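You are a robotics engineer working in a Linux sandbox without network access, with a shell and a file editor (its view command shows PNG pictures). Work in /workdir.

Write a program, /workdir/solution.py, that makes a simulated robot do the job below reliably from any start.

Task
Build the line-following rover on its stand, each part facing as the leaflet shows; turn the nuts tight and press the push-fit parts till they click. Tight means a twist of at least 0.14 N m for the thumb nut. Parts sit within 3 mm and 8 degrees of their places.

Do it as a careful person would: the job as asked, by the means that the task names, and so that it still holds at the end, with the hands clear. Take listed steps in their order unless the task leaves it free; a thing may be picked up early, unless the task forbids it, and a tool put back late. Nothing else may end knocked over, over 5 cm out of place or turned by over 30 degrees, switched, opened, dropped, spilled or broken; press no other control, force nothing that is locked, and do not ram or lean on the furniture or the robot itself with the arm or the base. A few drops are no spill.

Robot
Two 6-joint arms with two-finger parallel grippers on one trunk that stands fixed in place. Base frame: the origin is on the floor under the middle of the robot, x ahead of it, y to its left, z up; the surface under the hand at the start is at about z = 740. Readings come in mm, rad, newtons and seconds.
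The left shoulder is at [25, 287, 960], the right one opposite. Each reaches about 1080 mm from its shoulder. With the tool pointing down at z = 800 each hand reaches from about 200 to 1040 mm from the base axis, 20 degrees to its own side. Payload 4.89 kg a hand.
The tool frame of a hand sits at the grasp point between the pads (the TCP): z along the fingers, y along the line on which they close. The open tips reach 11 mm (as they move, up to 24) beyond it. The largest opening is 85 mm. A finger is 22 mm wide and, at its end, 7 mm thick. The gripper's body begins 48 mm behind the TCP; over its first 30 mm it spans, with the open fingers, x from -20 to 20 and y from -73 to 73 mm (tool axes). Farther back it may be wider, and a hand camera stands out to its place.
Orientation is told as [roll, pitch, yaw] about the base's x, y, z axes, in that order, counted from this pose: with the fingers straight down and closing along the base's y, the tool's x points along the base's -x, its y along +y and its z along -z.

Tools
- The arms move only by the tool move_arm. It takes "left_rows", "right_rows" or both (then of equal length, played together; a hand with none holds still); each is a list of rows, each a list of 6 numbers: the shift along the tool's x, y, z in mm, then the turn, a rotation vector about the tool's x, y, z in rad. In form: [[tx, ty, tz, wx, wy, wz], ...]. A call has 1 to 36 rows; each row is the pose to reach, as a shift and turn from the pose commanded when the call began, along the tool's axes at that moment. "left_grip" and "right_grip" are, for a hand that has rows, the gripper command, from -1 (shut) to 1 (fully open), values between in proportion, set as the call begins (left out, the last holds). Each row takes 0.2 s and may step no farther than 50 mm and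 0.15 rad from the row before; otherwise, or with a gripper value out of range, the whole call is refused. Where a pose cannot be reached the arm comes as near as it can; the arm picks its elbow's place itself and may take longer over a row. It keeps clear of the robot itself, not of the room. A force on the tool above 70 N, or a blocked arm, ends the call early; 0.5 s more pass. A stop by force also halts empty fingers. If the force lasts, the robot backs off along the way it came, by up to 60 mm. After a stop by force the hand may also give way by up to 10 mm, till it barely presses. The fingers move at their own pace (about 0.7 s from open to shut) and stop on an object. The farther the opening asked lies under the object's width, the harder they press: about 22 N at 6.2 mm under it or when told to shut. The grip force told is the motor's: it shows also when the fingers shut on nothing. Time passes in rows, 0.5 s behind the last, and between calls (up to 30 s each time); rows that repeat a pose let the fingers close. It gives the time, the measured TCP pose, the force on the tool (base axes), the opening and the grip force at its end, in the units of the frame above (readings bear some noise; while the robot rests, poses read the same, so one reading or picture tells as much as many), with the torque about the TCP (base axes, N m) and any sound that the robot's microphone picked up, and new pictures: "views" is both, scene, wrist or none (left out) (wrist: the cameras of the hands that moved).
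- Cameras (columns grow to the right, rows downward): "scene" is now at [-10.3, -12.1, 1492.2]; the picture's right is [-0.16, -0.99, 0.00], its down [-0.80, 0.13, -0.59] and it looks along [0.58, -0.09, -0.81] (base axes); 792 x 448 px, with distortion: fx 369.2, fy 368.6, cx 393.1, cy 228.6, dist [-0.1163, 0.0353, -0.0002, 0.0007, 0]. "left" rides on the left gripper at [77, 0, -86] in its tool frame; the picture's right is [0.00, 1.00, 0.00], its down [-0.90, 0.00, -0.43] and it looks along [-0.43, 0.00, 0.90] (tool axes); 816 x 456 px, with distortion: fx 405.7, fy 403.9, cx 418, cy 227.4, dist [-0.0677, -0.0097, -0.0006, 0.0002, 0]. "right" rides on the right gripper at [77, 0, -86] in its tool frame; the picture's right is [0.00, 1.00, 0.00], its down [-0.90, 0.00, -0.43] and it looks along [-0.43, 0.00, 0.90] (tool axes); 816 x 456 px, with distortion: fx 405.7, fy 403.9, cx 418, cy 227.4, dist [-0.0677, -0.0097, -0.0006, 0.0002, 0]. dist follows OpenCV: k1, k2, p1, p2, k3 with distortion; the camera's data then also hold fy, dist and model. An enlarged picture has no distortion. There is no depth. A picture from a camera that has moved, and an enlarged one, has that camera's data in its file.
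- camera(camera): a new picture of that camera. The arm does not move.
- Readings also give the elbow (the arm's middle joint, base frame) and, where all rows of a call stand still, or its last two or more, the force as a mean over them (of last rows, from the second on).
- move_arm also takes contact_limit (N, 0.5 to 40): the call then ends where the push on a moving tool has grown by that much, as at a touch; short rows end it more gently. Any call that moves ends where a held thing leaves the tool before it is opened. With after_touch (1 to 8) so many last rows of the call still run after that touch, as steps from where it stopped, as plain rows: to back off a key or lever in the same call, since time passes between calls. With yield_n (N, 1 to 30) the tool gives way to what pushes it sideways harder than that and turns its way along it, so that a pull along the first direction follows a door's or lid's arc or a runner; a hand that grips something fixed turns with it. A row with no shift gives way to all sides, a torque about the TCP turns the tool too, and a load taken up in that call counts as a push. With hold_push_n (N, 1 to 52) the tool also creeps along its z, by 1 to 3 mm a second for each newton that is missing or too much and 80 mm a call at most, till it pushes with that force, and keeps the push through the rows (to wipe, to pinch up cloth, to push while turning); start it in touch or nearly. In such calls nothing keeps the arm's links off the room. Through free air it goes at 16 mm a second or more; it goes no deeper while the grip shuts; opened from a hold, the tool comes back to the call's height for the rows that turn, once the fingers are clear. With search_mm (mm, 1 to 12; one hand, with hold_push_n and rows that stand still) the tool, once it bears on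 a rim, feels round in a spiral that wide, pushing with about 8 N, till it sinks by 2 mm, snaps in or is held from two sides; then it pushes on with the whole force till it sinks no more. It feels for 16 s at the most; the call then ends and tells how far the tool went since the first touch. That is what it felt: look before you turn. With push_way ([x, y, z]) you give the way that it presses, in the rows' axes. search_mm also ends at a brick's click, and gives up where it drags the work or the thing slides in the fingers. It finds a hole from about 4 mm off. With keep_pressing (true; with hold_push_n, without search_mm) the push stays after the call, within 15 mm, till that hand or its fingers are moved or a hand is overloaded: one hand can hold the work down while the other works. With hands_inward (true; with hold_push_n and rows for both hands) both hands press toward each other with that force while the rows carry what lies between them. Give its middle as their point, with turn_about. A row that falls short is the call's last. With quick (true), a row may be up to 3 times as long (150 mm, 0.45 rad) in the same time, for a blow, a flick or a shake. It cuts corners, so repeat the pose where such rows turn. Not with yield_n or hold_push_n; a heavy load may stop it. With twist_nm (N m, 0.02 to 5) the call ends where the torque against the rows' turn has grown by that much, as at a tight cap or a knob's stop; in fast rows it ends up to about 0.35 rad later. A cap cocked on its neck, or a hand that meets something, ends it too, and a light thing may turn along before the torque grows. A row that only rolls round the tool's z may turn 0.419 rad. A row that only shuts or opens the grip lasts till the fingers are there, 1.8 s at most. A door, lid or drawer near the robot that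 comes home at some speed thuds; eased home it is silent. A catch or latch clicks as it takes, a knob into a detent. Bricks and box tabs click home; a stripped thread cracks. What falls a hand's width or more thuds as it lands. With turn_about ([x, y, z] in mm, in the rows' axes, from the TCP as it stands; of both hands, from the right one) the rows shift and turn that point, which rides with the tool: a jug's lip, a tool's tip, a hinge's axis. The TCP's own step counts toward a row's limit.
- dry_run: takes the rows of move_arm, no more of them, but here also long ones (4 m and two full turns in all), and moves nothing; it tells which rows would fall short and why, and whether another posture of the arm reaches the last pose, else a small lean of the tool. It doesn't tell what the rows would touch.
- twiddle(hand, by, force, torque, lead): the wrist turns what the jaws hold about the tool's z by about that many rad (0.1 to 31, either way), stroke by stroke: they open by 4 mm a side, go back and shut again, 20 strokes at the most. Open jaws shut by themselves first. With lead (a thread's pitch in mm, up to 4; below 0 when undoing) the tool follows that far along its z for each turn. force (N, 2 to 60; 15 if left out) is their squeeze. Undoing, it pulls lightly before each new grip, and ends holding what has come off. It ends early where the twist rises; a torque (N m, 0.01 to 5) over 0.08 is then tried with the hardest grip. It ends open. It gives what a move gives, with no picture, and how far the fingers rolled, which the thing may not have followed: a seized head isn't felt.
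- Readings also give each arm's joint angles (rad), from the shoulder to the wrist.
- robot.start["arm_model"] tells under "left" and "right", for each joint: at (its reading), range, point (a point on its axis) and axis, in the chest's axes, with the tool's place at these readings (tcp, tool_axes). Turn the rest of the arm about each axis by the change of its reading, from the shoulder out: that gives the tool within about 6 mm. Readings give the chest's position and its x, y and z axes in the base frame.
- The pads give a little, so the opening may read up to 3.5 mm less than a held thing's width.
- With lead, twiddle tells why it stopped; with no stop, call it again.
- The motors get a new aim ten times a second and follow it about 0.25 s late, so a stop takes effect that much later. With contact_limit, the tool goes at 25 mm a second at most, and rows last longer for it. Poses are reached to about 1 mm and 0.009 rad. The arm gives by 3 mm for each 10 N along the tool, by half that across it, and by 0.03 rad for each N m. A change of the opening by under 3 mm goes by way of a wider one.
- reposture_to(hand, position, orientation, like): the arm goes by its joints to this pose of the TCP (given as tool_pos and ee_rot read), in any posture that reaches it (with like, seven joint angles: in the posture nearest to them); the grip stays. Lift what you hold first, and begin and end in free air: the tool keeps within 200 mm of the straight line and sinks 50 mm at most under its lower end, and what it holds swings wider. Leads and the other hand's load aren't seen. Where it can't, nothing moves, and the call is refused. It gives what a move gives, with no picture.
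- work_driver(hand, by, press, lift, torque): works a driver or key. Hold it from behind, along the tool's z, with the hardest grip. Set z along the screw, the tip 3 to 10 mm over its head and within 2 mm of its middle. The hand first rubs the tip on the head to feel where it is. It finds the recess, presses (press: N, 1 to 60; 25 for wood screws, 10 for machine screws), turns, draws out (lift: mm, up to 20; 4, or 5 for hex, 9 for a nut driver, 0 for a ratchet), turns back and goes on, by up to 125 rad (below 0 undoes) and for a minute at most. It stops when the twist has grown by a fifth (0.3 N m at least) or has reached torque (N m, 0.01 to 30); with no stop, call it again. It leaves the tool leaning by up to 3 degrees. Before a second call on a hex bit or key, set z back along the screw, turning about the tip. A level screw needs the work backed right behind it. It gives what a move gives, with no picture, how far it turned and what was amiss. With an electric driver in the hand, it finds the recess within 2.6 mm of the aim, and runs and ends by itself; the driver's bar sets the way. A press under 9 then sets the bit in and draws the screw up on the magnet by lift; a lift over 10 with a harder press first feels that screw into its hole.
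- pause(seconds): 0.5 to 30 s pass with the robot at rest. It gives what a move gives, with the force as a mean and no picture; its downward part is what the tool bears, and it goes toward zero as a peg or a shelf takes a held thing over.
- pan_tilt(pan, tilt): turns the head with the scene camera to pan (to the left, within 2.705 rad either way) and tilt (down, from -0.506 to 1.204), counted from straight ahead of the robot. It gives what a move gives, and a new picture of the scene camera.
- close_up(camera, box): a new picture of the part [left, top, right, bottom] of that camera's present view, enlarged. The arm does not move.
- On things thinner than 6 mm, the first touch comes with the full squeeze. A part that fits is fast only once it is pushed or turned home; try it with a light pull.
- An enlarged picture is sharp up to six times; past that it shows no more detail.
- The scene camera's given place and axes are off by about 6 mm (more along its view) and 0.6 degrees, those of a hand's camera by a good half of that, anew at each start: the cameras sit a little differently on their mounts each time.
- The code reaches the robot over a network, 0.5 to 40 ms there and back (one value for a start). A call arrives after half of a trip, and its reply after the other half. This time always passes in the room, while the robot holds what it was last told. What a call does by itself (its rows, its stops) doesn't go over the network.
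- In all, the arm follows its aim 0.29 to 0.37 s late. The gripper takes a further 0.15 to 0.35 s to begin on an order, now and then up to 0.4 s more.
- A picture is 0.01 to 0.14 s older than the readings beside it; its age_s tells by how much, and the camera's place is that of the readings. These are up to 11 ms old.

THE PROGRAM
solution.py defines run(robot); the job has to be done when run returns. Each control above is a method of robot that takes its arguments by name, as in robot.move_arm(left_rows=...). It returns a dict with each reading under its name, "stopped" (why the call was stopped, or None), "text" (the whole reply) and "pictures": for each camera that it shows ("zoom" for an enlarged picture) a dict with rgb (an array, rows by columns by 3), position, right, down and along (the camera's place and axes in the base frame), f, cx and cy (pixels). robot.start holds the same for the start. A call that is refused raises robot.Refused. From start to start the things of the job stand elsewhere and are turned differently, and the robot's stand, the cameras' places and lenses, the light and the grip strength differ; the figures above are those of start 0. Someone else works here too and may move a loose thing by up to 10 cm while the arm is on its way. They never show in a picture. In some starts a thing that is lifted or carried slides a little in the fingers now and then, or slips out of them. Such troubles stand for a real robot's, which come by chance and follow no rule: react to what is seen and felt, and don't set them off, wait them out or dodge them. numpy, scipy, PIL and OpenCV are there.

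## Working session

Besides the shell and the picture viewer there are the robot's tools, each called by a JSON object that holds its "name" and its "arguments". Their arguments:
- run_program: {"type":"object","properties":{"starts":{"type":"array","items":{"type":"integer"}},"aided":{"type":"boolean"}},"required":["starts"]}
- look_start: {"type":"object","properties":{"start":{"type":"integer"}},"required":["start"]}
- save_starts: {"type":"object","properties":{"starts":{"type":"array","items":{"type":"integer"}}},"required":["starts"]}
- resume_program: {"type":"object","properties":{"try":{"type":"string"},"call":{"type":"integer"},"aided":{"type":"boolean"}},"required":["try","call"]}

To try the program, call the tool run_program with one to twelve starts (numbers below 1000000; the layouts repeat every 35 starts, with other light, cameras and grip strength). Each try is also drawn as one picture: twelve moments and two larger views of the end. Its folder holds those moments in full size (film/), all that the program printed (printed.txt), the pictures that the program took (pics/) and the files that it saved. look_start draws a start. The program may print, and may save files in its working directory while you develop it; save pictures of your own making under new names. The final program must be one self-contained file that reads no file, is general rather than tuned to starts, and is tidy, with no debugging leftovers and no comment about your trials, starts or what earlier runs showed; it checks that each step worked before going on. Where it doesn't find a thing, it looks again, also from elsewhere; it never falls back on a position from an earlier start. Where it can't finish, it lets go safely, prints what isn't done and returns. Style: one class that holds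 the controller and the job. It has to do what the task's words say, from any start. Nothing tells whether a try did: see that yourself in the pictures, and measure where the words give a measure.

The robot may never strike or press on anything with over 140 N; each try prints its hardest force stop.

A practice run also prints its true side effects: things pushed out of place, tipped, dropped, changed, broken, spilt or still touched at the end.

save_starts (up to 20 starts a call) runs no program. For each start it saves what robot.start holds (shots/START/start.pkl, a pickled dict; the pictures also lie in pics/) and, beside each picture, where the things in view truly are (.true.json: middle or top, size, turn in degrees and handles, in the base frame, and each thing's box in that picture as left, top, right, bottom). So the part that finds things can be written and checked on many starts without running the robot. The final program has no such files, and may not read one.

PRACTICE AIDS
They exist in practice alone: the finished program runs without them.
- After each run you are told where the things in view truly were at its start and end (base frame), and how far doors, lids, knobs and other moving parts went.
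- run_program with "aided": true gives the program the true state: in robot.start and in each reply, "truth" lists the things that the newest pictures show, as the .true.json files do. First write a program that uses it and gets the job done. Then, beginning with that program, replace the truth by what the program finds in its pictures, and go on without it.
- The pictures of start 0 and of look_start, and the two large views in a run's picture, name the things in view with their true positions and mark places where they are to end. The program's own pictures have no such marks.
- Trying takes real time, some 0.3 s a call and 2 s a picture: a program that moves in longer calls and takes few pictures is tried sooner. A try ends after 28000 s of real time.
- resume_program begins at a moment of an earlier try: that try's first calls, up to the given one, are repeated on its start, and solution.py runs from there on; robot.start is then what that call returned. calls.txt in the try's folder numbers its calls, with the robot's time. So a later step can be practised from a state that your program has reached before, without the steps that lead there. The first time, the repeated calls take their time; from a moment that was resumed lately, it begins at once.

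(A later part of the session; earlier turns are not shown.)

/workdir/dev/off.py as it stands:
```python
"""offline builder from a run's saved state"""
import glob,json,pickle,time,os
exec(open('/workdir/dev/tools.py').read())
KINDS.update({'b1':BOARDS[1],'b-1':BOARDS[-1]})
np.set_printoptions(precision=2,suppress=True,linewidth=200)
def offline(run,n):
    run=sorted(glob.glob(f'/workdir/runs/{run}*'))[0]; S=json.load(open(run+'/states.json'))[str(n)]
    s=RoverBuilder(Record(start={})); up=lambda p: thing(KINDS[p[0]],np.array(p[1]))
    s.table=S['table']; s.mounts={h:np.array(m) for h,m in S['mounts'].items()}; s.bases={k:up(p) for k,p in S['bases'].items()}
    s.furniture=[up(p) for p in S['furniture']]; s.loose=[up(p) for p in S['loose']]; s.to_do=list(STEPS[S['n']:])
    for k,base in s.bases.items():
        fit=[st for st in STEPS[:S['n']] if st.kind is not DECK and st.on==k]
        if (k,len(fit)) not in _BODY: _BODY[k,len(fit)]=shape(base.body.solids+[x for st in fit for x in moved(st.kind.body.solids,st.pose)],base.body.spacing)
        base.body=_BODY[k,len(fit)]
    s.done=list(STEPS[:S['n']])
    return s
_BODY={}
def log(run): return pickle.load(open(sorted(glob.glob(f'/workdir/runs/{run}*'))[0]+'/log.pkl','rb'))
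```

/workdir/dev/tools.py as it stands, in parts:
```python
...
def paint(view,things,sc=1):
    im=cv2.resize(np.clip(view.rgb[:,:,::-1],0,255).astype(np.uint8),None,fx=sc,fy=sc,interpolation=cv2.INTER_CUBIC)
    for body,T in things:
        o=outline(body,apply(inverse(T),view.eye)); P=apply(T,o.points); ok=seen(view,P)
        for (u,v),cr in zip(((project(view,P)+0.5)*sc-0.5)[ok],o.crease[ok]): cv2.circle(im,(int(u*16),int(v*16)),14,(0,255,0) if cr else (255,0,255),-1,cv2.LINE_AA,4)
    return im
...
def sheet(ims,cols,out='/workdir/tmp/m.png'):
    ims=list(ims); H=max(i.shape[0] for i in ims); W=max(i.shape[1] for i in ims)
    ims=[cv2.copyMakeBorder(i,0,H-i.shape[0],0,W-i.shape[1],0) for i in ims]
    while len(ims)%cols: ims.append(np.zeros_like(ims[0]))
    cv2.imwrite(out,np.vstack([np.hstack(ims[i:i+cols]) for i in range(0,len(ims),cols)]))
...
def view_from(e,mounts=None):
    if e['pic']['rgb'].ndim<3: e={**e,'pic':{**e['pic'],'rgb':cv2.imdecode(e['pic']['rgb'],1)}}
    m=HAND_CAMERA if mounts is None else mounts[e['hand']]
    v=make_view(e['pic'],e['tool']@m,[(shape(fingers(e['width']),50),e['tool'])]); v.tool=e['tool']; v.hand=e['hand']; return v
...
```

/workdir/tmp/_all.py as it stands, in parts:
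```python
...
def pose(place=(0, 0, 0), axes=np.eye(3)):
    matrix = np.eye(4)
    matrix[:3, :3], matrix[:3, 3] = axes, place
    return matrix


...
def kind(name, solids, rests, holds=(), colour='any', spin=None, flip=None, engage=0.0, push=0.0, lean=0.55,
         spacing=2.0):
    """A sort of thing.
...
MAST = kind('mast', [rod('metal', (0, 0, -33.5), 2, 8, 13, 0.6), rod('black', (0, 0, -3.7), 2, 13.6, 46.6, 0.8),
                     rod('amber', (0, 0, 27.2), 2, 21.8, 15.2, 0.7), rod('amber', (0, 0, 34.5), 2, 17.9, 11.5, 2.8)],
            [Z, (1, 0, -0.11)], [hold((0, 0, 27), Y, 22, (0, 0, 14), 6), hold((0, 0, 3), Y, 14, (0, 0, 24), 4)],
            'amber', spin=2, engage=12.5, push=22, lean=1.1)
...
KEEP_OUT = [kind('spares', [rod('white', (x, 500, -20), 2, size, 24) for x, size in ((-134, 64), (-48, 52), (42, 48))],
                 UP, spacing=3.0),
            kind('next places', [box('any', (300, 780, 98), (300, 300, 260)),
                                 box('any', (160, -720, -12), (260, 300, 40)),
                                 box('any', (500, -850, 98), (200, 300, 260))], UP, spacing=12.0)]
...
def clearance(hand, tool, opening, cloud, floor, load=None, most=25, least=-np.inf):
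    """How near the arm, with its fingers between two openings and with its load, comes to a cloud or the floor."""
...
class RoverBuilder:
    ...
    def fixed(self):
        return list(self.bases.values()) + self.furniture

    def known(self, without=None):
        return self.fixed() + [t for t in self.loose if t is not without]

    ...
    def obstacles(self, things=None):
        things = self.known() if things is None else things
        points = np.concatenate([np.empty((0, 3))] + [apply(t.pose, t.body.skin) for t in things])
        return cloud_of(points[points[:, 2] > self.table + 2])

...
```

View /workdir/tmp/m.png

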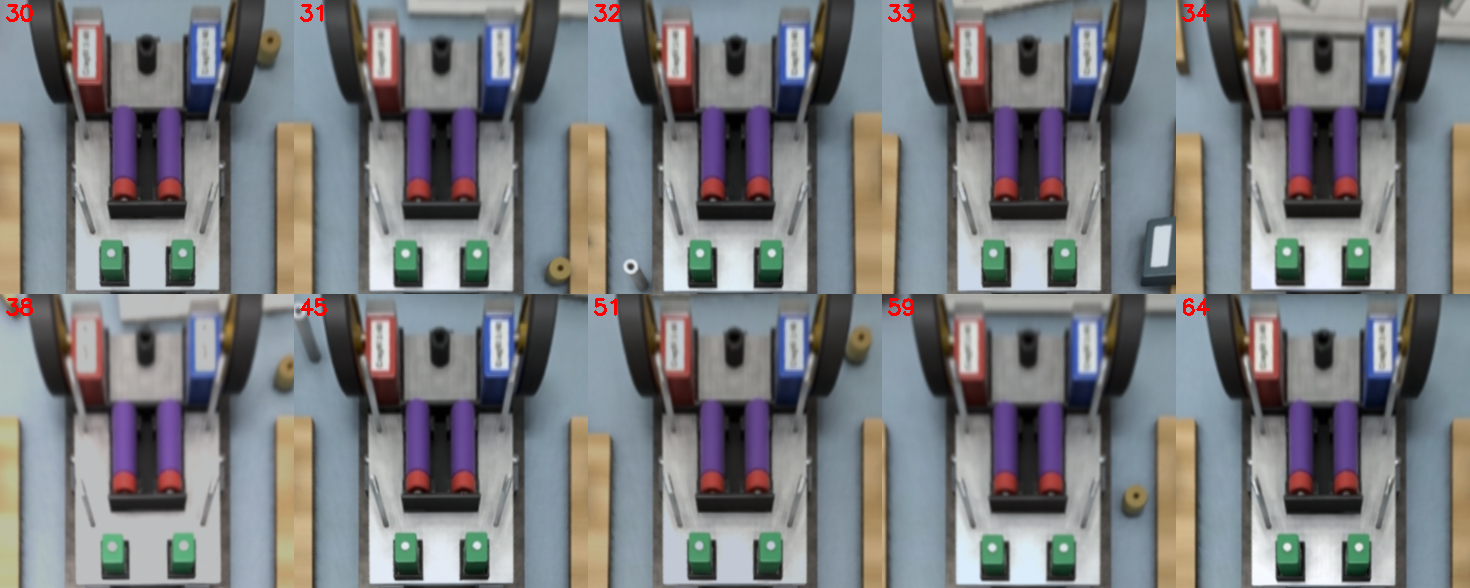

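```bash
cd /workdir && sed -n '1083,1088p' runs/030_start33/calls.txt | cut -c1-300; grep -n "== 8" -A110 runs/030_start38/trace.txt | cut -c1-200 | head -120
```

```text
1083 2710.3 s close_up
1084 2712.3 s move_arm
1085 2714.1 s move_arm
1086 2715.6 s move_arm
1087 2718.1 s move_arm
1088 2718.1 s close_up
83:[1279s c380] == 8 spacer
84-[1355s c426]  album 22 87
85-[1370s c433]  locate spacer True [585.6 173.6 754.3] z[ 0.01 -0.    1.  ] x[ 0.95 -0.31 -0.01] moved [2.21 0.02] views [109, 110] share 0.21 
86-[1382s c433]  plan  left w 12 open 25 cost 0.0 take z [-0.01  0.   -1.  ] goal [681.6 183.4 813.1] z[ 0. -0. -1.] x[ 0.01 -1.    0.  ] spare 272
87-[1395s c443]  take w 11.5 [ 0.23  0.   -0.15 -0.04 -0.03  0.11] view 111
88-[1401s c446]  aim held [-0.33  0.02 -0.06  0.07 -0.72  0.  ] base [ 0.5   0.06 -0.3  -0.06 -0.06  0.06] view 112
89-[1411s c453]    adv 5.5 [-0.   0.5 47.9] 42.8:-0!touch 41.8:-0 [-0.1  0.  41.8] F [-0.6, -0.1, 1.1] w 11.5
90-[1429s c465]    adv 8 [-0.1  0.  41.8] 23.9:-0!touch 22.8:0(-1,1,-0) 22.8:0 -0.7:1!touch -0.7:0 -0.8:2 -0.8:2 -0.8:5 -0.8:6 -0.8:9 -0.8:5(-1,-2,0) -0.4:0 [-0.6  0.3 -0.4] F [0.8, -0.9, -0.7] w 11.5
91-[1434s c469]  seated view 113 [-0.45  0.04  0.02  1.38  0.36  0.  ] share 0.05 owed 0 base [-0.15 -0.47 -0.24 -0.22 -0.02  0.12]
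92-[1435s c469] == 9 spacer
93-[1460s c475]  locate spacer True [890.5 147.9 746.6] z[ 0.08 -1.   -0.02] x[-0.02 -0.02  1.  ] moved [14.67  1.55] views [114, 115, 116] share 0.22 
94-[1462s c475]  plan NONE
95-[1463s c475]  plan NONE
96-[1480s c475]  RELAY NONE
97-[1645s c475]  RELAY NONE
98-[1683s c475]  SHOVE spacer None
99-[1683s c475] ERROR no hand finds a way to take the spacer
100-[1683s c475] STEP FAILED
101-[1683s c475] == 10 spacer
102-[1704s c479]  locate spacer True [891.1 149.5 744. ] z[ 0.01 -0.97  0.23] x[-0.03  0.23  0.97] moved [3.18 0.26] views [117, 118] share 0.44 
103-[1706s c479]  plan NONE
104-[1707s c479]  plan NONE
105-[1717s c479]  RELAY NONE
106-[1790s c479]  RELAY NONE
107-[1827s c479]  SHOVE spacer None
108-[1827s c479] ERROR no hand finds a way to take the spacer
109-[1827s c479] STEP FAILED
110-[1827s c479] == 11 spacer
111-[1852s c485]  locate spacer True [892.  138.  743.2] z[ 0.01 -0.97  0.23] x[-0.02  0.23  0.97] moved [11.51  0.01] views [119, 120, 121] share 0.25 
112-[1855s c485]  plan NONE
113-[1858s c485]  plan NONE
114-[1868s c485]  RELAY NONE
115-[1961s c485]  RELAY NONE
116-[1975s c485]  SHOVE spacer None
117-[1975s c485] ERROR no hand finds a way to take the spacer
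118-[1975s c485] STEP FAILED
119-[1975s c485] == 12 deck
120-[1992s c489]  locate spacer True [892.1 126.6 746.6] z[ 0.07 -1.    0.  ] x[-0.  0.  1.] moved [11.94  0.24] views [122, 123] share 0.3 
121-[2002s c494]  locate spacer True [577.  306.  762.5] z[-0. -0.  1.] x[ 0.97 -0.23  0.  ] moved [1.91 0.01] views [124, 125] share 0.55 
122-[2012s c501]   places []
123-[2012s c501]   follow 3 views (126, 128) doubtful [] missing 1
124-[2074s c547]   places [[1002, 351, 752]]
125-[2094s c554]  locate deck True [997.6 359.1 750.9] z[0.09 0.05 0.99] x[-0.67  0.74  0.02] moved [0.22 0.01] views [151, 152] share 0.3 
126-[2122s c554]   follow 22 views (129, 150) doubtful [(array([998., 359., 751.]), np.float64(0.3))] missing 1
127-[2188s c600]   places [[1002, 351, 752]]
128-[2235s c607]  locate deck True [997.9 359.1 750.7] z[0.09 0.05 0.99] x[-0.68  0.74  0.02] moved [8.86 2.31] views [175, 176] share 0.25 
129-[2235s c607]   follow 22 views (153, 174) doubtful [(array([998., 359., 751.]), np.float64(0.25))] missing 1
130-[2235s c607]  HUNT deck [720.39 139.5  806.23] missing 0 [('[997.6 359.1 750.9] z[0.09 0.05 0.99] x[-0.67  0.74  0.02]', np.float64(0.3), '')]
131-[2245s c611]  locate deck True [997.8 359.  750.7] z[0.09 0.05 0.99] x[-0.68  0.74  0.02] moved [0.26 0.  ] views [177, 178] share 0.29 
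132-[2246s c611]  plan  left w 57 open 70 cost 0.2 take z [ 0.09 -0.24 -0.97] goal [745.2 140.  827.5] z[-0.26 -0.01 -0.97] x[-0.97 -0.01  0.26] spare 25
133-[2256s c620]  take w 57.0 [-0.7   0.    0.17  0.02  0.22  0.03] view 179
134-[2264s c624]  aim held [ 0.08 -0.19 -0.06 -0.13  0.21 -0.09] base [-0.27  0.11  0.04  0.14  0.09  0.07] view 180
135-[2269s c630]    adv 5.5 [-0.1 -0.2 16.3] 12.0:-0 [-0.6 -0.3 12. ] F [0.2, -0.7, -0.2] w 57.0
136-[2278s c635]    adv 8 [-0.6 -0.3 12. ] -0.4:0!touch -0.9:2 -0.9:2 -1.6:3 -1.3:1 [-0.6 -1.  -1.3] F [0.7, 0.3, 1.5] w 57.0
137-[2282s c639]  NOT SEATED view 181 [-0.93 -1.55 -0.33  5.89  5.47  0.09] share 0.48 owed 0 base [ 0.01  0.01  0.18  0.15 -0.06 -0.01]
138-[2297s c644]  locate deck True [719.7 139.2 800. ] z[ 0.01 -0.15  0.99] x[ 1.    0.01 -0.01] moved [5.09 0.15] views [182, 183] share 0.71 
139-[2298s c644]  NOT SEATED view 183 [-0.53 -0.43 -6.38  8.4   0.75 -0.04] share 0.71 owed 0 base [ 0.15  0.21 -0.09  0.07 -0.04 -0.  ]
140-[2299s c644]  plan  left w 57 open 70 cost 0.0 take z [-0.01  0.15 -0.99] goal [740.2 139.9 826.7] z[ 0.  0. -1.] x[-1.   -0.01 -0.  ] spare 167
141-[2308s c650]  take w 56.9 [ 0.24  0.    0.81 -0.05 -0.44  0.  ] view 184
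142-[2321s c660]    adv 5 [740.3 136.4 820.6] 818.4:1!touch 818.3:2 818.3:5 818.3:4 818.3:4 818.3:5 818.2:6 818.2:5(-1,3,-0) 818.2:3 818.3:1 [740.3 136.4 820.5] F [0.0, -0.4, 0.1] w 56.9
143-[2321s c660]    adv 8 [740.3 136.4 820.5]  [740.3 136.4 820.5] F [0.0, -0.4, 0.1] w 56.9
144-[2325s c664]  seated view 185 [-0.62 -1.07 -0.71  3.24  0.6   0.18] share 0.4 owed 0 base [-0.23 -0.26  0.1   0.02  0.01 -0.07]
145-[2325s c664] == 13 thumb nut
146-[2388s c710]  album 22 186
147-[2400s c716]  locate thumb nut True [589.9  13.1 754.3] z[-0.03 -0.02  1.  ] x[ 0.93 -0.37  0.02] moved [0.94 0.09] views [208, 209] share 0.36 
148-[2403s c716]  plan  left w 21 open 34 cost 0.0 take z [ 0.03  0.02 -1.  ] goal [681.4 182.8 838.1] z[ 0.  0. -1.] x[ 0.27 -0.96 -0.  ] spare 263
149-[2411s c725]  take w 20.6 [ 0.65  0.   -0.19  0.06  0.1  -0.11] view 210
150-[2421s c729]  aim held [-0.09 -0.11 -0.28 -0.15 -0.59 -0.  ] base [ 0.2   0.03 -0.22 -0.06 -0.01 -0.02] view 211
151-[2434s c741]    adv 5.5 [ 0.4  0.9 12.9] 10.2:1!touch 10.6:1(2,1,0) 10.4:3(1,0,0) 10.1:3 8.0:0 8.1:-1 7.2:-0 [-0.2 -0.4  7.2] F [1.6, -1.3, 0.3] w 20.6
152-[2452s c753]    adv 5 [-0.2 -0.4  7.2] 5.2:-2!touch 5.2:-0(-1,3,-0) 5.2:-0(-1,3,-0) 5.2:-0!touch 5.2:0 5.2:2(3,-0,0) 5.2:4(-1,3,-0) 5.2:5(-1,3,-0) 5.2:5 5.2:9(-2,0,-0) 5.2:5 5.2:1 [0.2 0.2 5.2] F 
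153-[2506s c758]    twiddle [681.5, 184.1, 835.7] ['fingers rolled: 20.42', 'strokes: 7']
154-[2560s c764]    twiddle [682.8, 183.3, 837.8] ['fingers rolled: 15.708', 'strokes: 6']
155-[2584s c770]    twiddle [683.1, 182.6, 837.4] ['fingers rolled: 1.78', 'strokes: 3', 'stopped: the twist at the wrist rose to the torque asked for']
156-[2584s c770]  tighten owed 0 [ 1.9 -1.   0. ]
157-[2591s c774]  seated view 212 [-0.38 -0.06 -0.07 -0.49  1.75 -0.  ] share 0.68 owed 0 base [ 0.16  0.28  0.06 -0.06  0.24 -0.48]
158-[2591s c774] == 14 thumb nut
159-[2604s c779]  locate thumb nut True [832.7  16.  746.4] z[-0.02  0.01  1.  ] x[ 0.99 -0.14  0.03] moved [1.54 0.27] views [213, 214] share 0.43 
160-[2612s c779]  plan  left w 21 open 34 cost 0.0 take z [ 0.02 -0.01 -1.  ] goal [682.8  95.7 838.2] z[-0. -0. -1.] x[ 0.7   0.71 -0.  ] spare 61
161-[2623s c785]  take w 20.4 [ 0.12  0.    0.29 -0.1  -0.05 -0.22] view 215
162-[2630s c788]  aim held [-0.04 -0.11 -0.53 -0.03 -0.03  0.  ] base [ 0.1   0.34  0.19 -0.01 -0.07  0.1 ] view 216
163-[2635s c794]    adv 5.5 [-1.   0.1 13.1] 7.0:-1 [-0.3  0.5  7. ] F [0.5, 0.3, -0.6] w 20.4
164-[2647s c803]    adv 5 [-0.3  0.5  7. ] 4.3:-1!touch 4.3:0(-3,-0,0) 4.3:1 4.3:-1!touch 4.3:1(-3,0,0) 4.3:3 4.3:2 4.3:7(-2,1,-0) 4.3:1(0,2,-0) [-0.   0.1  4.3] F [0.7, 1.6, 0.5] w 20.4
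165-[2691s c810]    twiddle [681.0, 97.0, 836.6] ['fingers rolled: 16.232', 'strokes: 6']
166-[2743s c816]    twiddle [681.6, 95.5, 836.2] ['fingers rolled: 15.708', 'strokes: 6']
167-[2798s c822]    twiddle [681.6, 95.5, 836.2] ['fingers rolled: 12.566', 'strokes: 7']
168-[2821s c828]    twiddle [683.1, 96.4, 837.1] ['fingers rolled: 0.017', 'strokes: 2', 'stopped: the twist at the wrist rose to the torque asked for']
169-[2821s c828]  tighten owed 0 [ 0.2  0.6 -1. ]
170-[2828s c832]  seated view 217 [-0.47 -0.34 -0.21 -2.21  0.34 -0.  ] share 0.59 owed 0 base [-0.16 -1.05 -0.08 -0.05 -0.03 -1.31]
171-[2829s c832] == 15 thumb nut
172-[2847s c838]  locate thumb nut True [ 548.2 -177.1  747.1] z[-0.02  0.04  1.  ] x[0.99 0.13 0.01] moved [1.01 0.18] views [218, 219] share 0.43 
173-[2857s c838]  plan  left w 21 open 34 cost 0.0 take z [ 0.02 -0.04 -1.  ] goal [759.2 187.9 838.1] z[ 0. -0. -1.] x[-0.51 -0.86  0.  ] spare 134
174-[2877s c851]  take w 20.8 [ 0.12  0.   -1.1  -0.25  0.02 -0.39] view 220
175-[2891s c855]  aim held [ 0.15 -0.11  0.3  -0.03  0.95 -0.  ] base [-0.08 -0.19 -0.06  0.18  0.07 -0.17] view 221
176-[2897s c861]    adv 5.5 [-0.8 -0.1 13.6] 7.9:-1 [-0.6  0.9  7.9] F [0.9, -0.7, -0.7] w 20.8
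177-[2909s c868]    adv 5 [-0.6  0.9  7.9] 4.8:1!touch 4.8:-0(-0,3,0) 4.8:2(-0,2,0) 4.8:4 4.8:7 4.8:3(-3,1,0) 4.8:1(-2,0,0) [-0.1  0.5  4.8] F [-3.2, -0.2, -0.4] w 20.8
178-[2966s c875]    twiddle [758.3, 189.0, 835.1] ['fingers rolled: 19.548', 'strokes: 7']
179-[3022s c881]    twiddle [759.2, 189.4, 837.1] ['fingers rolled: 15.708', 'strokes: 6']
180-[3066s c885]    twiddle [758.9, 188.9, 837.1] ['fingers rolled: 6.877', 'strokes: 5', 'stopped: the twist at the wrist rose to the torque asked for']
181-[3066s c885]  tighten owed 0 [-0.2  1.4 -0.2]
182-[3070s c889]  seated view 222 [-0.08  0.3  -0.07  1.58  0.86  0.  ] share 0.67 owed 0 base [-0.25  0.88  0.44  0.03 -0.15  0.26]
183-[3070s c889] == 16 thumb nut
184-[3083s c895]  locate thumb nut True [ 626.8 -247.9  750. ] z[ 0.08 -1.    0.  ] x[-0.16 -0.01  0.99] moved [0.66 0.06] views [223, 224] share 0.56 
185-[3083s c895]  plan NONE
186-[3083s c895]  plan NONE
187-[3087s c895]  RELAY  right w 21 open 34 cost 1.5 take z [-0.02  0.26 -0.97] goal [666.3 -14.3 783.3] z[ 0.26  0.   -0.97] x[-0.97  0.   -0.26] spare 238
188-[3096s c901]  take w 20.5 [-0.01  0.   -0.04 -0.    0.23 -0.03] view 225
189-[3104s c904]    . {'contact_limit': 3} d [666.6 -14.  780.6] F [0.1, -0.3, 0.8] w 20.5 ['touch']
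190-[3105s c906]  put down ('thumb nut', '[665.4 -14.  758.3] z[-1.  0.  0.] x[0. 0. 1.]')
191-[3116s c911]  locate thumb nut True [664.9 -14.4 758.5] z[-1.    0.01 -0.01] x[-0.01 -0.05  1.  ] moved [0.65 0.02] views [226, 227] share 0.4 
192-[3116s c911]  plan NONE
193-[3117s c911]  plan NONE
```

```bash
cd /workdir && cat > tmp/q11.py <<'E'
exec(open('/workdir/dev/off.py').read())
s=offline('030_start33',19); L=log('030_start33')
print([(t.kind.name,t.pose[:3,3].round()) for t in s.known()])
M=[n for e in L['log'] for n in e.get('notes',[]) if n[0]=='locate'][-1][2]
ims=[]
for n in (256,257,261,263):
    v=view_from(L['log'][n],L['mounts']); ims.append(cv2.resize(paint(v,[(t.body,t.pose) for t in s.fixed() if t.kind not in KEEP_OUT]+[(MAST.body,M)]),(750,420)))
sheet(ims,2)
T=L['log'][263]['tool']; cloud=s.obstacles(s.fixed())
for d in (0,10,20,25,30,40,55): print(d,(T@pose(d*Z))[:3,3].round(),clearance('right',T@pose(d*Z),(35,35),cloud,740,most=60))
E
python tmp/q11.py
```

```text
[('chassis', array([785., -10., 773.])), ('deck', array([770.,  -9., 806.])), ('leaflet', array([1058., -135.,  874.])), ('stand', array([785., -10., 772.])), ('spares', array([785., -10., 772.])), ('next places', array([785., -10., 772.])), ('board', array([730., 241., 747.])), ('board', array([ 740., -281.,  743.])), ('deck rest', array([946., 189., 746.])), ('mast', array([ 747., -385.,  788.]))]
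0 [ 841. -183.  828.] 39.61112168508645
10 [ 840. -188.  819.] 38.982487224099906
20 [ 838. -192.  810.] 30.125998444786024
25 [ 838. -195.  806.] 25.80207169904243
30 [ 837. -197.  801.] 21.76969744034759
40 [ 836. -202.  793.] 15.500660471450038
55 [ 834. -209.  780.] 2.505318750232
```

View /workdir/tmp/m.png

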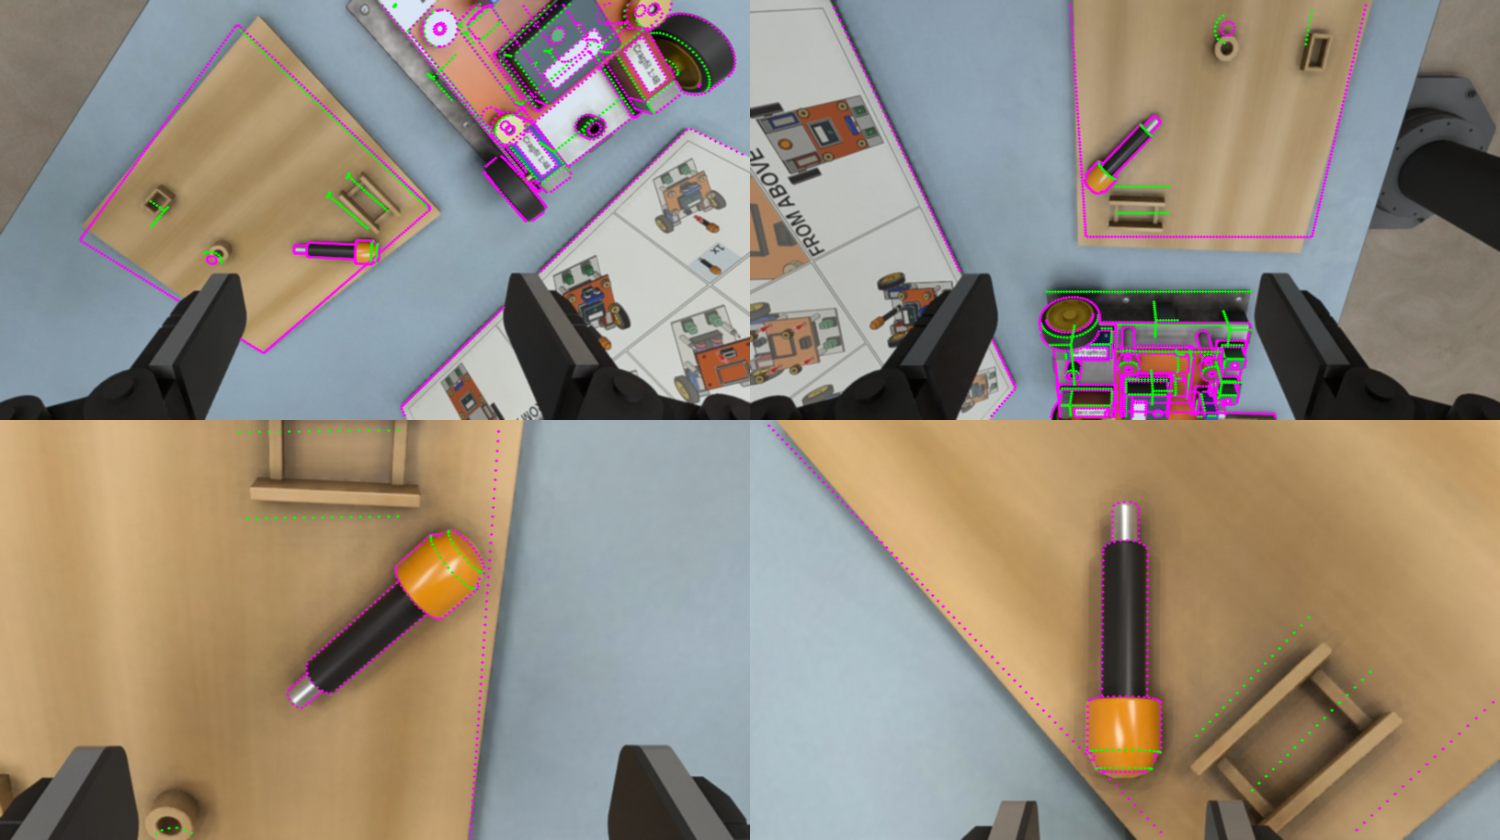

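```bash
cd /workdir && head -1 runs/030_start38/trace.txt | cut -c1-500; cat > tmp/q12.py <<'E'
exec(open('/workdir/dev/off.py').read())
L=log('030_start38'); ims=[]
print([(n,T[:3,3].round().tolist()) for n,T in L['things'] if n in('spacer','leaflet','deck rest','deck','board')])
for n in (23,24,27,110,117,151):
    e=L['log'][n]; raw=cv2.imdecode(e['pic']['rgb'],1); v=view_from(e,L['mounts'])
    print(n,e['hand'],np.median(raw.reshape(-1,3),0),(raw.max(2)>=250).mean().round(2))
    ims+=[cv2.resize(raw[...,::-1],(400,224)),cv2.resize(v.rgb[...,::-1],(400,224))]
sheet(ims,4)
E
python tmp/q12.py
```

```text
[ 659s c72] chassis [735.  139.9 772.1] z[-0. -0.  1.] x[ 1.  0. -0.] [('left', array([-2.72, -3.01, -3.98,  0.32, -0.22, -0.02])), ('right', array([-0.07, -2.1 ,  0.7 ,  0.16,  0.23,  0.36]))] missing {'spacer': 1, 'deck': 1} weak [('spacer', np.float64(0.29)), ('spacer', np.float64(0.23)), ('spacer', np.float64(0.22))]
[('leaflet', [973.0, -40.0, 874.0]), ('board', [685.0, 385.0, 748.0]), ('board', [685.0, -105.0, 748.0]), ('deck rest', [915.0, 307.0, 746.0]), ('spacer', [899.0, 160.0, 746.0]), ('spacer', [577.0, 306.0, 764.0]), ('spacer', [586.0, 173.0, 756.0])]
23 left [222. 233. 231.] 0.48
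24 left [211. 214. 206.] 0.3
27 left [215. 216. 183.] 0.38
110 left [198. 215. 230.] 0.27
117 left [170. 175. 184.] 0.04
151 left [228. 243. 253.] 0.66
```

View /workdir/tmp/m.png

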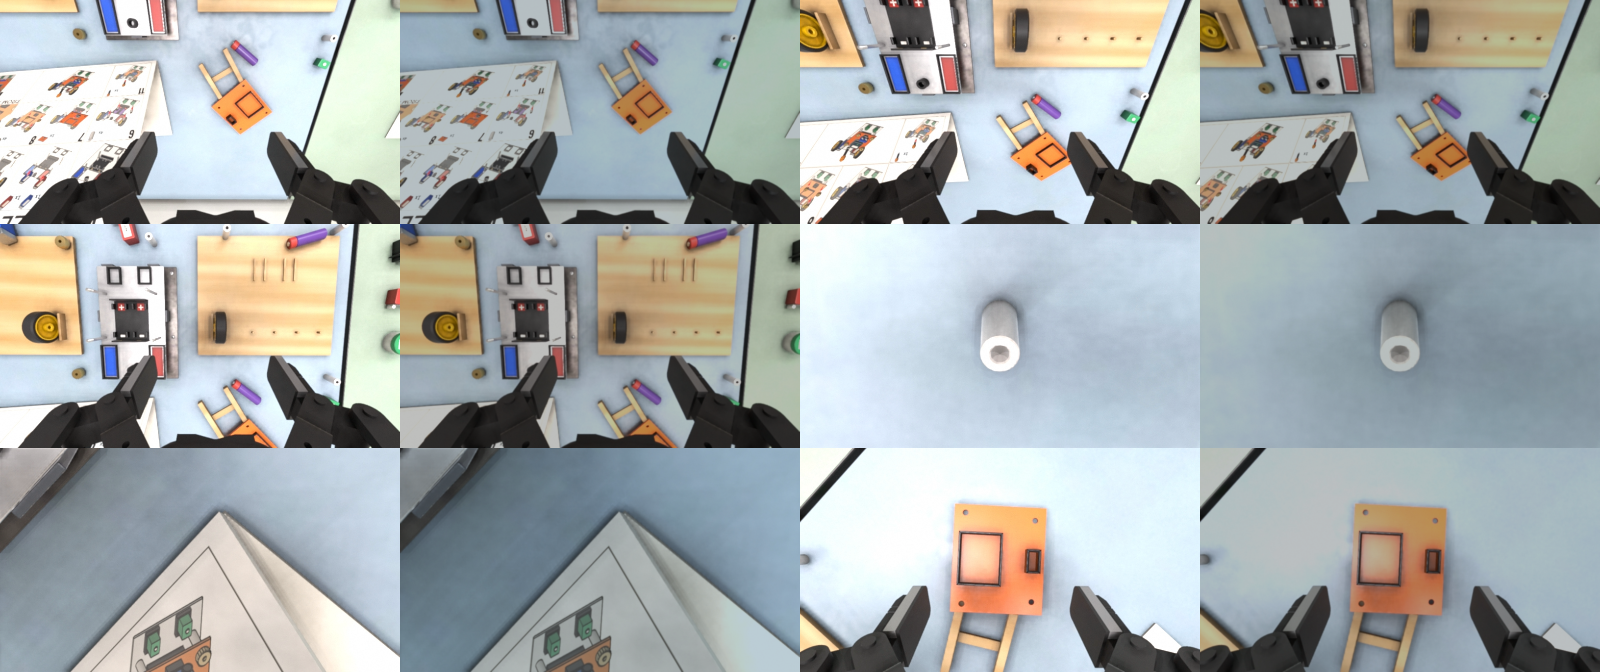

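```bash
cd /workdir && grep -n "RELAY\|SHOVE\|HUNT\|FAILED\|^.*== \|IN THE WAY\|put down" runs/030_start59/trace.txt | grep -v "RELAY NONE" | cut -c1-190 | head -100
```

```text
2:[ 862s c72] == 0 red motor
5:[ 893s c85]  TAKE FAILED w 34.6 False view 32
12:[1234s c167]  HUNT red motor [506.01 113.3  772.41] missing 0 [('[754.3 183.9 768.9] z[ 0.06  1.   -0.03] x[ 0.98 -0.05  0.21]', np.float64(0.41), '')]
19:[1290s c177]  RELAY  left w 12 open 25 cost 0.0 take z [ 0.   -0.01 -1.  ] goal [ 674.9 -122.   790.8] z[ 0.  0. -1.] x[-1.  0. -0.] spare 179
22:[1310s c190]  put down ('spacer', '[ 674.9 -122.3  761.7] z[-0.  0.  1.] x[ 1. -0.  0.]')
28:[1334s c195]  RELAY  left w 55.6 open 68.6 cost 0.9 take z [ 0.06 -0.79 -0.62] goal [566.5 -92.  774.3] z[ 0.71  0.   -0.71] x[-0.71 -0.   -0.71] spare 27
29:[1336s c195]  RELAY  left w 55.6 open 68.6 cost 0.9 take z [ 0.06 -0.79 -0.62] goal [566.5 -92.  774.3] z[ 0.71  0.   -0.71] x[-0.71 -0.   -0.71] spare 27
30:[1338s c195]  RELAY  left w 55.6 open 68.6 cost 0.9 take z [ 0.06 -0.79 -0.62] goal [566.5 -92.  774.3] z[ 0.71  0.   -0.71] x[-0.71 -0.   -0.71] spare 27
36:[1367s c195]  RELAY  left w 55.6 open 68.6 cost 1.9 take z [ 0.06 -0.79 -0.62] goal [561.5 -92.  779.2] z[ 0.71  0.   -0.71] x[-0.71 -0.   -0.71] spare 27
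41:[1379s c195]  SHOVE red motor (array([0., 1., 0.]), 35, 'left', '[744.6 160.3 804.7] z[ 0.39 -0.   -0.92] x[-0.92  0.   -0.39]')
52:[2074s c350]  HUNT red motor [749.71 196.08 766.32] missing 1 []
55:[2110s c361]  HUNT red motor [751.89 183.21 783.13] missing 0 [('[754.2 185.  768.2] z[-0.    0.98 -0.18] x[1.   0.   0.01]', np.float64(0.46), '')]
61:[2128s c366]  RELAY  left w 55.6 open 68.6 cost 0.9 take z [ 0.03 -0.75 -0.66] goal [566.5 -92.  774.3] z[ 0.71  0.   -0.71] x[-0.71 -0.   -0.71] spare 43
62:[2131s c366]  RELAY  left w 55.6 open 68.6 cost 0.9 take z [ 0.03 -0.75 -0.66] goal [566.5 -92.  774.3] z[ 0.71  0.   -0.71] x[-0.71 -0.   -0.71] spare 43
63:[2132s c366]  RELAY  left w 55.6 open 68.6 cost 0.9 take z [ 0.03 -0.75 -0.66] goal [566.5 -92.  774.3] z[ 0.71  0.   -0.71] x[-0.71 -0.   -0.71] spare 43
65:[2137s c366]  RELAY  left w 55.6 open 68.6 cost 0.9 take z [ 0.03 -0.75 -0.66] goal [566.5 -92.  774.3] z[ 0.71  0.   -0.71] x[-0.71 -0.   -0.71] spare 42
70:[2152s c366]  RELAY  left w 22 open 35 cost 2.0 take z [-0.18 -0.05 -0.98] goal [568.2 -96.7 800.9] z[ 0.14  0.06 -0.99] x[-0.9  -0.4  -0.16] spare 142
73:[2159s c366]  RELAY  left w 22 open 29 cost 1.6 take z [ 0.08 -0.06 -0.99] goal [561.9 -99.5 796.7] z[ 0.37  0.16 -0.91] x[-0.84 -0.37 -0.41] spare 217
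74:[2159s c366]  SHOVE red motor (array([0., 1., 0.]), 35, 'left', '[752.9 162.4 807. ] z[ 0.  0. -1.] x[-1.  0.  0.]')
78:[2239s c391]  HUNT red motor [756.91 203.24 753.9 ] missing 0 [('[754.  178.8 766.9] z[ 0.01 -0.13 -0.99] x[1.   0.   0.01]', np.float64(0.46), '')]
84:[2271s c398]  RELAY  left w 55.6 open 68.6 cost 0.9 take z [ 0.   -0.77 -0.63] goal [566.5 -92.  774.3] z[ 0.71  0.   -0.71] x[-0.71 -0.   -0.71] spare 36
85:[2293s c398]  SHOVE red motor (array([0., 1., 0.]), 35, 'left', '[751.4 173.3 798.7] z[-0.   -0.72 -0.7 ] x[-0.   -0.7   0.72]')
91:[2327s c409]  RELAY AWKWARD left w 22 open 35 cost 3.3 take z [ 0.05 -0.24 -0.97] goal [564.5 -98.4 800.2] z[ 0.37  0.16 -0.91] x[-0.84 -0.37 -0.41] spare 230
92:[2337s c418]  TAKE FAILED w 34.8 False view 161
104:[2390s c423]  SHOVE red motor (array([0., 1., 0.]), 35, 'left', '[748.7 188.5 803.4] z[-0.   -0.39 -0.92] x[-0.   -0.92  0.39]')
112:[2740s c517]  HUNT red motor [742.25 196.64 770.73] missing 0 [('[515.9  89.1 750.9] z[0.01 0.01 1.  ] x[ 0.64 -0.77  0.  ]', np.float64(0.63), '')]
121:[2782s c544] == 1 blue motor
125:[2826s c549]  RELAY  right w 55.6 open 68.6 cost 0.9 take z [ 0.05  0.25 -0.97] goal [578.7 -96.6 778.8] z[ 0.    0.26 -0.97] x[ 0.   -0.97 -0.26] spare 95
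128:[2852s c562]  put down ('blue motor', '[579.3 -92.6 758.8] z[-0. -0.  1.] x[1. 0. 0.]')
136:[2926s c596] == 2 wheel
148:[3004s c634] == 3 wheel
160:[3074s c678] == 4 cell
168:[3126s c711] == 5 cell
176:[3182s c750] == 6 line sensor
184:[3222s c780] == 7 line sensor
192:[3261s c811] == 8 spacer
201:[3386s c904] == 9 spacer
209:[3447s c952] == 10 spacer
217:[3494s c986] == 11 spacer
225:[3543s c1027] == 12 deck
233:[3594s c1066] == 13 thumb nut
246:[3856s c1166] == 14 thumb nut
258:[4055s c1218] == 15 thumb nut
270:[4286s c1269] == 16 thumb nut
282:[4516s c1323] == 17 controller
290:[4557s c1348] == 18 sonar
298:[4604s c1382] == 19 mast
```

```bash
cd /workdir && sed -n '193,260p' runs/030_start38/trace.txt | grep -v "plan NONE\|adv\|twiddle" | cut -c1-190 | head -40; for s in 31 34 51 64; do echo $s; grep "HUNT\|LOST\|FAILED\|RELAY" runs/030_start$s/trace.txt | cut -c1-170; done; for f in runs/030*/trace.txt; do head -1 $f | sed 's/.*missing/missing/; s/np.float64//g' | cut -c1-200; done
```

```text
[3120s c911]  RELAY  right w 21 open 34 cost 0.2 take z [ 0.71 -0.01 -0.7 ] goal [671.1 -87.6 776.1] z[-0.   -0.71 -0.71] x[-0.   -0.71  0.71] spare 98
[3133s c922]  take w 20.3 [-0.47  0.    0.43  0.01  0.27  0.12] view 228
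[3141s c926]    . {'contact_limit': 3} d [672.2 -86.8 773.5] F [-0.8, 0.4, 1.2] w 20.3 ['touch']
[3142s c928]  put down ('thumb nut', '[ 672.2 -103.4  754.3] z[ 0. -0.  1.] x[-0.  1.  0.]')
[3156s c933]  locate thumb nut True [ 672.2 -103.8  754.9] z[ 0. -0.  1.] x[ 0.99 -0.16 -0.  ] moved [0.82 0.  ] views [229, 230] share 0.57 
[3166s c933]  plan  left w 21 open 34 cost 0.0 take z [-0.  0. -1.] goal [757.3  90.4 838.5] z[ 0.  0. -1.] x[-0.49  0.87  0.  ] spare 118
[3178s c942]  take w 20.9 [ 0.08  0.    0.26  0.29 -0.23  0.24] view 231
[3183s c945]  aim held [ 0.14 -0.15  0.05 -0.11  0.37  0.  ] base [-0.12  0.34 -0.37 -0.18  0.19 -0.29] view 232
[3445s c977]  tighten owed 0 [ 0.4 -0.7 -1.6]
[3448s c981]  seated view 233 [-0.56  0.05 -0.26  1.62  0.54 -0.  ] share 0.66 owed 0 base [-0.15 -0.84  0.3  -0.19 -0.14 -0.07]
[3448s c981] == 17 controller
[3459s c987]  locate controller True [ 835.8 -272.1  750.3] z[0.01 0.   1.  ] x[ 0.19  0.98 -0.  ] moved [0.58 0.02] views [234, 235] share 0.65 
[3460s c987]  plan  right w 50 open 63 cost 0.2 take z [-0.01 -0.   -1.  ] goal [739.2 138.6 836.7] z[-0.   -0.01 -1.  ] x[-1.    0.02  0.  ] spare 135
[3469s c995]  take w 47.9 [-0.02  0.   -0.09 -0.14  0.28  0.2 ] view 236
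[3477s c999]  aim held [ 0.13 -0.01 -0.08  0.24 -0.5  -0.08] base [ 2.08  1.68 -0.54  0.2   0.01 -0.48] view 237
[3497s c1015]  seated view 238 [ 0.02 -0.16  0.1   0.9   0.1   0.16] share 0.62 owed 0 base [-0.26  0.05 -0.12  0.33  0.15  0.25]
[3497s c1015] == 18 sonar
[3507s c1020]  locate sonar True [ 653.5 -281.1  765.5] z[ 0. -0.  1.] x[-0.43  0.9   0.01] moved [1.4  0.04] views [239, 240] share 0.7 
[3508s c1020]  plan  right w 44 open 57 cost 0.0 take z [-0.  0. -1.] goal [685.2 141.2 849.2] z[-0.  0. -1.] x[-1.    0.02  0.  ] spare 300
[3514s c1026]  take w 42.9 [-0.38  0.    0.04 -0.12 -0.08 -0.27] view 241
[3521s c1030]  aim held [ 0.36  0.01 -0.35  0.13 -0.1  -0.13] base [ 0.11 -0.2   0.1   0.29 -0.01  0.03] view 242
[3533s c1041]  seated view 243 [ 0.17 -0.24  0.11  0.23  2.61  0.23] share 0.57 owed 0 base [ 0.3   0.19  0.27  0.13  0.09 -0.01]
[3533s c1041] == 19 mast
[3541s c1046]  locate mast True [ 767.7 -155.8  788.4] z[-0. -0.  1.] x[1.   0.02 0.  ] moved [0.6 0. ] views [244, 245] share 0.63 
[3544s c1046]  plan  left w 22 open 35 cost 0.0 take z [ 0.13 -0.22 -0.97] goal [812.8 140.  856.6] z[ 0.25 -0.06 -0.97] x[-0.93  0.28 -0.25] spare 71
[3557s c1058]  take w 22.0 [ 0.16  0.   -0.43 -0.32  0.04  0.14] view 246
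[3562s c1061]  aim held [-0.17  0.03  0.3  -0.12  0.15  0.03] base [-2.21 -1.77  0.4  -0.34 -0.09  0.56] view 247
[3579s c1074]  seated view 248 [-0.14  0.08 -0.15 -0.04  0.6   0.  ] share 0.58 owed 0 base [-0.37  0.33  0.22 -0.18 -0.06  0.1 ]
[3581s c1075] cpu {'play': 3, 'travel': 18, 'picture': 5, 'look': 38, 'go_and_look': 53, 'calibrate': 15, 'sweep': 21, 'find_furniture': 9, 'places_for': 14, 'identify': 130, 'find_parts': 8
[3581s c1075] mem 450
31
[1965s c686]  RELAY  right w 21 open 34 cost 0.6 take z [-0.03 -0.25 -0.97] goal [ 620.8 -106.8  783.4] z[-0.26  0.   -0.97] x[-0.97  0.    0.26] spare 191
[3128s c977]   TRAVEL FAILED right [764.5  88.1 878.7] z[ 0.    0.01 -1.  ] x[-1.    0.02 -0.  ] from [758.3  59.5 900.9] z[-0.    0.01 -1.  ] x[-0.99  0.14  0.  ]
[3128s c978]  LOST mast [758.6  59.9 855.5] z[ 0.   -0.01  1.  ] x[ 0.99 -0.14 -0.  ]
[3198s c995]  HUNT mast [758.62  59.91 855.53] missing 0 [('[761.9 -15.4 749. ] z[ 0.92 -0.37  0.09] x[0.05 0.36 0.93]', np.float64(0.66), '')]
34
[1209s c244]  RELAY  left w 18 open 22 cost 0.5 take z [ 0.25 -0.06 -0.97] goal [467.2 160.  780.3] z[-0.   -0.26 -0.97] x[ 0.    0.97 -0.26] spare 155
[2813s c810]   TRAVEL FAILED right [589.4 -10.3 851.3] z[-0. -0. -1.] x[-1.    0.03  0.  ] from [ 545.9 -254.4  816.1] z[-0.   -0.01 -1.  ] x[-0.27 -0.96  0.01]
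[2814s c811]  LOST controller [ 545.9 -254.2  794.8] z[0.01 0.01 1.  ] x[ 0.26  0.96 -0.01]
[2893s c824]  HUNT controller [ 545.92 -254.17  794.81] missing 0 [('[ 532.  -333.   757.6] z[-0.  0.  1.] x[-0.12  0.99 -0.  ]', np.float64(0.47), '')]
[2941s c837]   TRAVEL FAILED right [590.5 -10.3 851.6] z[-0. -0. -1.] x[ 1.   -0.02 -0.  ] from [ 556.7 -195.6  816.9] z[ 0.   -0.01 -1.  ] x[-0.86 -0.51  0.  ]
[2942s c838]  LOST controller [ 557.2 -195.5  795.2] z[0.   0.01 1.  ] x[-0.86 -0.51  0.  ]
[3044s c851]  HUNT controller [ 557.25 -195.45  795.24] missing 0 [('[ 550.4 -232.7  757.7] z[-0. -0.  1.] x[-1.  0. -0.]', np.float64(0.51), '')]
[3083s c865]   TRAVEL FAILED right [589.9  -9.9 853.1] z[-0.01 -0.   -1.  ] x[ 0.02  1.   -0.  ] from [ 561.2 -167.8  818.5] z[-0.   -0.01 -1.  ] x[-0.79 -0.61  0.01]
[3083s c866]  LOST controller [ 561.4 -167.7  795.3] z[0.01 0.01 1.  ] x[-0.61  0.79 -0.  ]
[3168s c878]  HUNT controller [ 561.43 -167.71  795.35] missing 0 [('[ 555.8 -202.7  757.9] z[ 0.01 -0.    1.  ] x[-0.92  0.4   0.01]', np.float64(0.48), '')]
51
[1500s c392]  RELAY  left w 12 open 25 cost 0.0 take z [ 0.03 -0.   -1.  ] goal [664.7  98.4 777.3] z[ 0.  0. -1.] x[-1. -0. -0.] spare 124
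[1521s c402]  LOST spacer [660.5  98.  762.8] z[ 1. -0.  0.] x[ 0.  0. -1.]
[1558s c415]  HUNT spacer [660.51  97.97 762.79] missing 0 [('[659.4 103.4 753. ] z[-1.    0.02  0.02] x[0.03 0.33 0.94]', np.float64(0.83), '')]
[1588s c420]  RELAY  left w 12 open 25 cost 1.4 take z [ 0.69 -0.01 -0.72] goal [676.  174.7 790.1] z[ 0.5   0.5  -0.71] x[0.5  0.5  0.71] spare 95
[3125s c919]  HUNT thumb nut [920.36 151.64 745.66] missing 0 [('[ 864.2 -356.3  746.5] z[ 0.01 -0.    1.  ] x[ 0.97  0.23 -0.01]', np.float64(0.76), '')]
64
[3044s c930]  HUNT thumb nut [ 933.69 -328.56  746.79] missing 0 [('[595.2 -73.4 747. ] z[0.01 0.03 1.  ] x[ 1.   -0.07 -0.01]', np.float64(0.7), '')]
missing {} weak [('spacer', (0.34))]
missing {} weak [('spacer', (0.32))]
missing {} weak []
missing {} weak []
missing {} weak []
missing {'spacer': 1, 'deck': 1} weak [('spacer', (0.29)), ('spacer', (0.23)), ('spacer', (0.22))]
missing {} weak []
missing {} weak [('spacer', (0.35)), ('spacer', (0.27))]
missing {} weak [('spacer', (0.29))]
missing {} weak []
```

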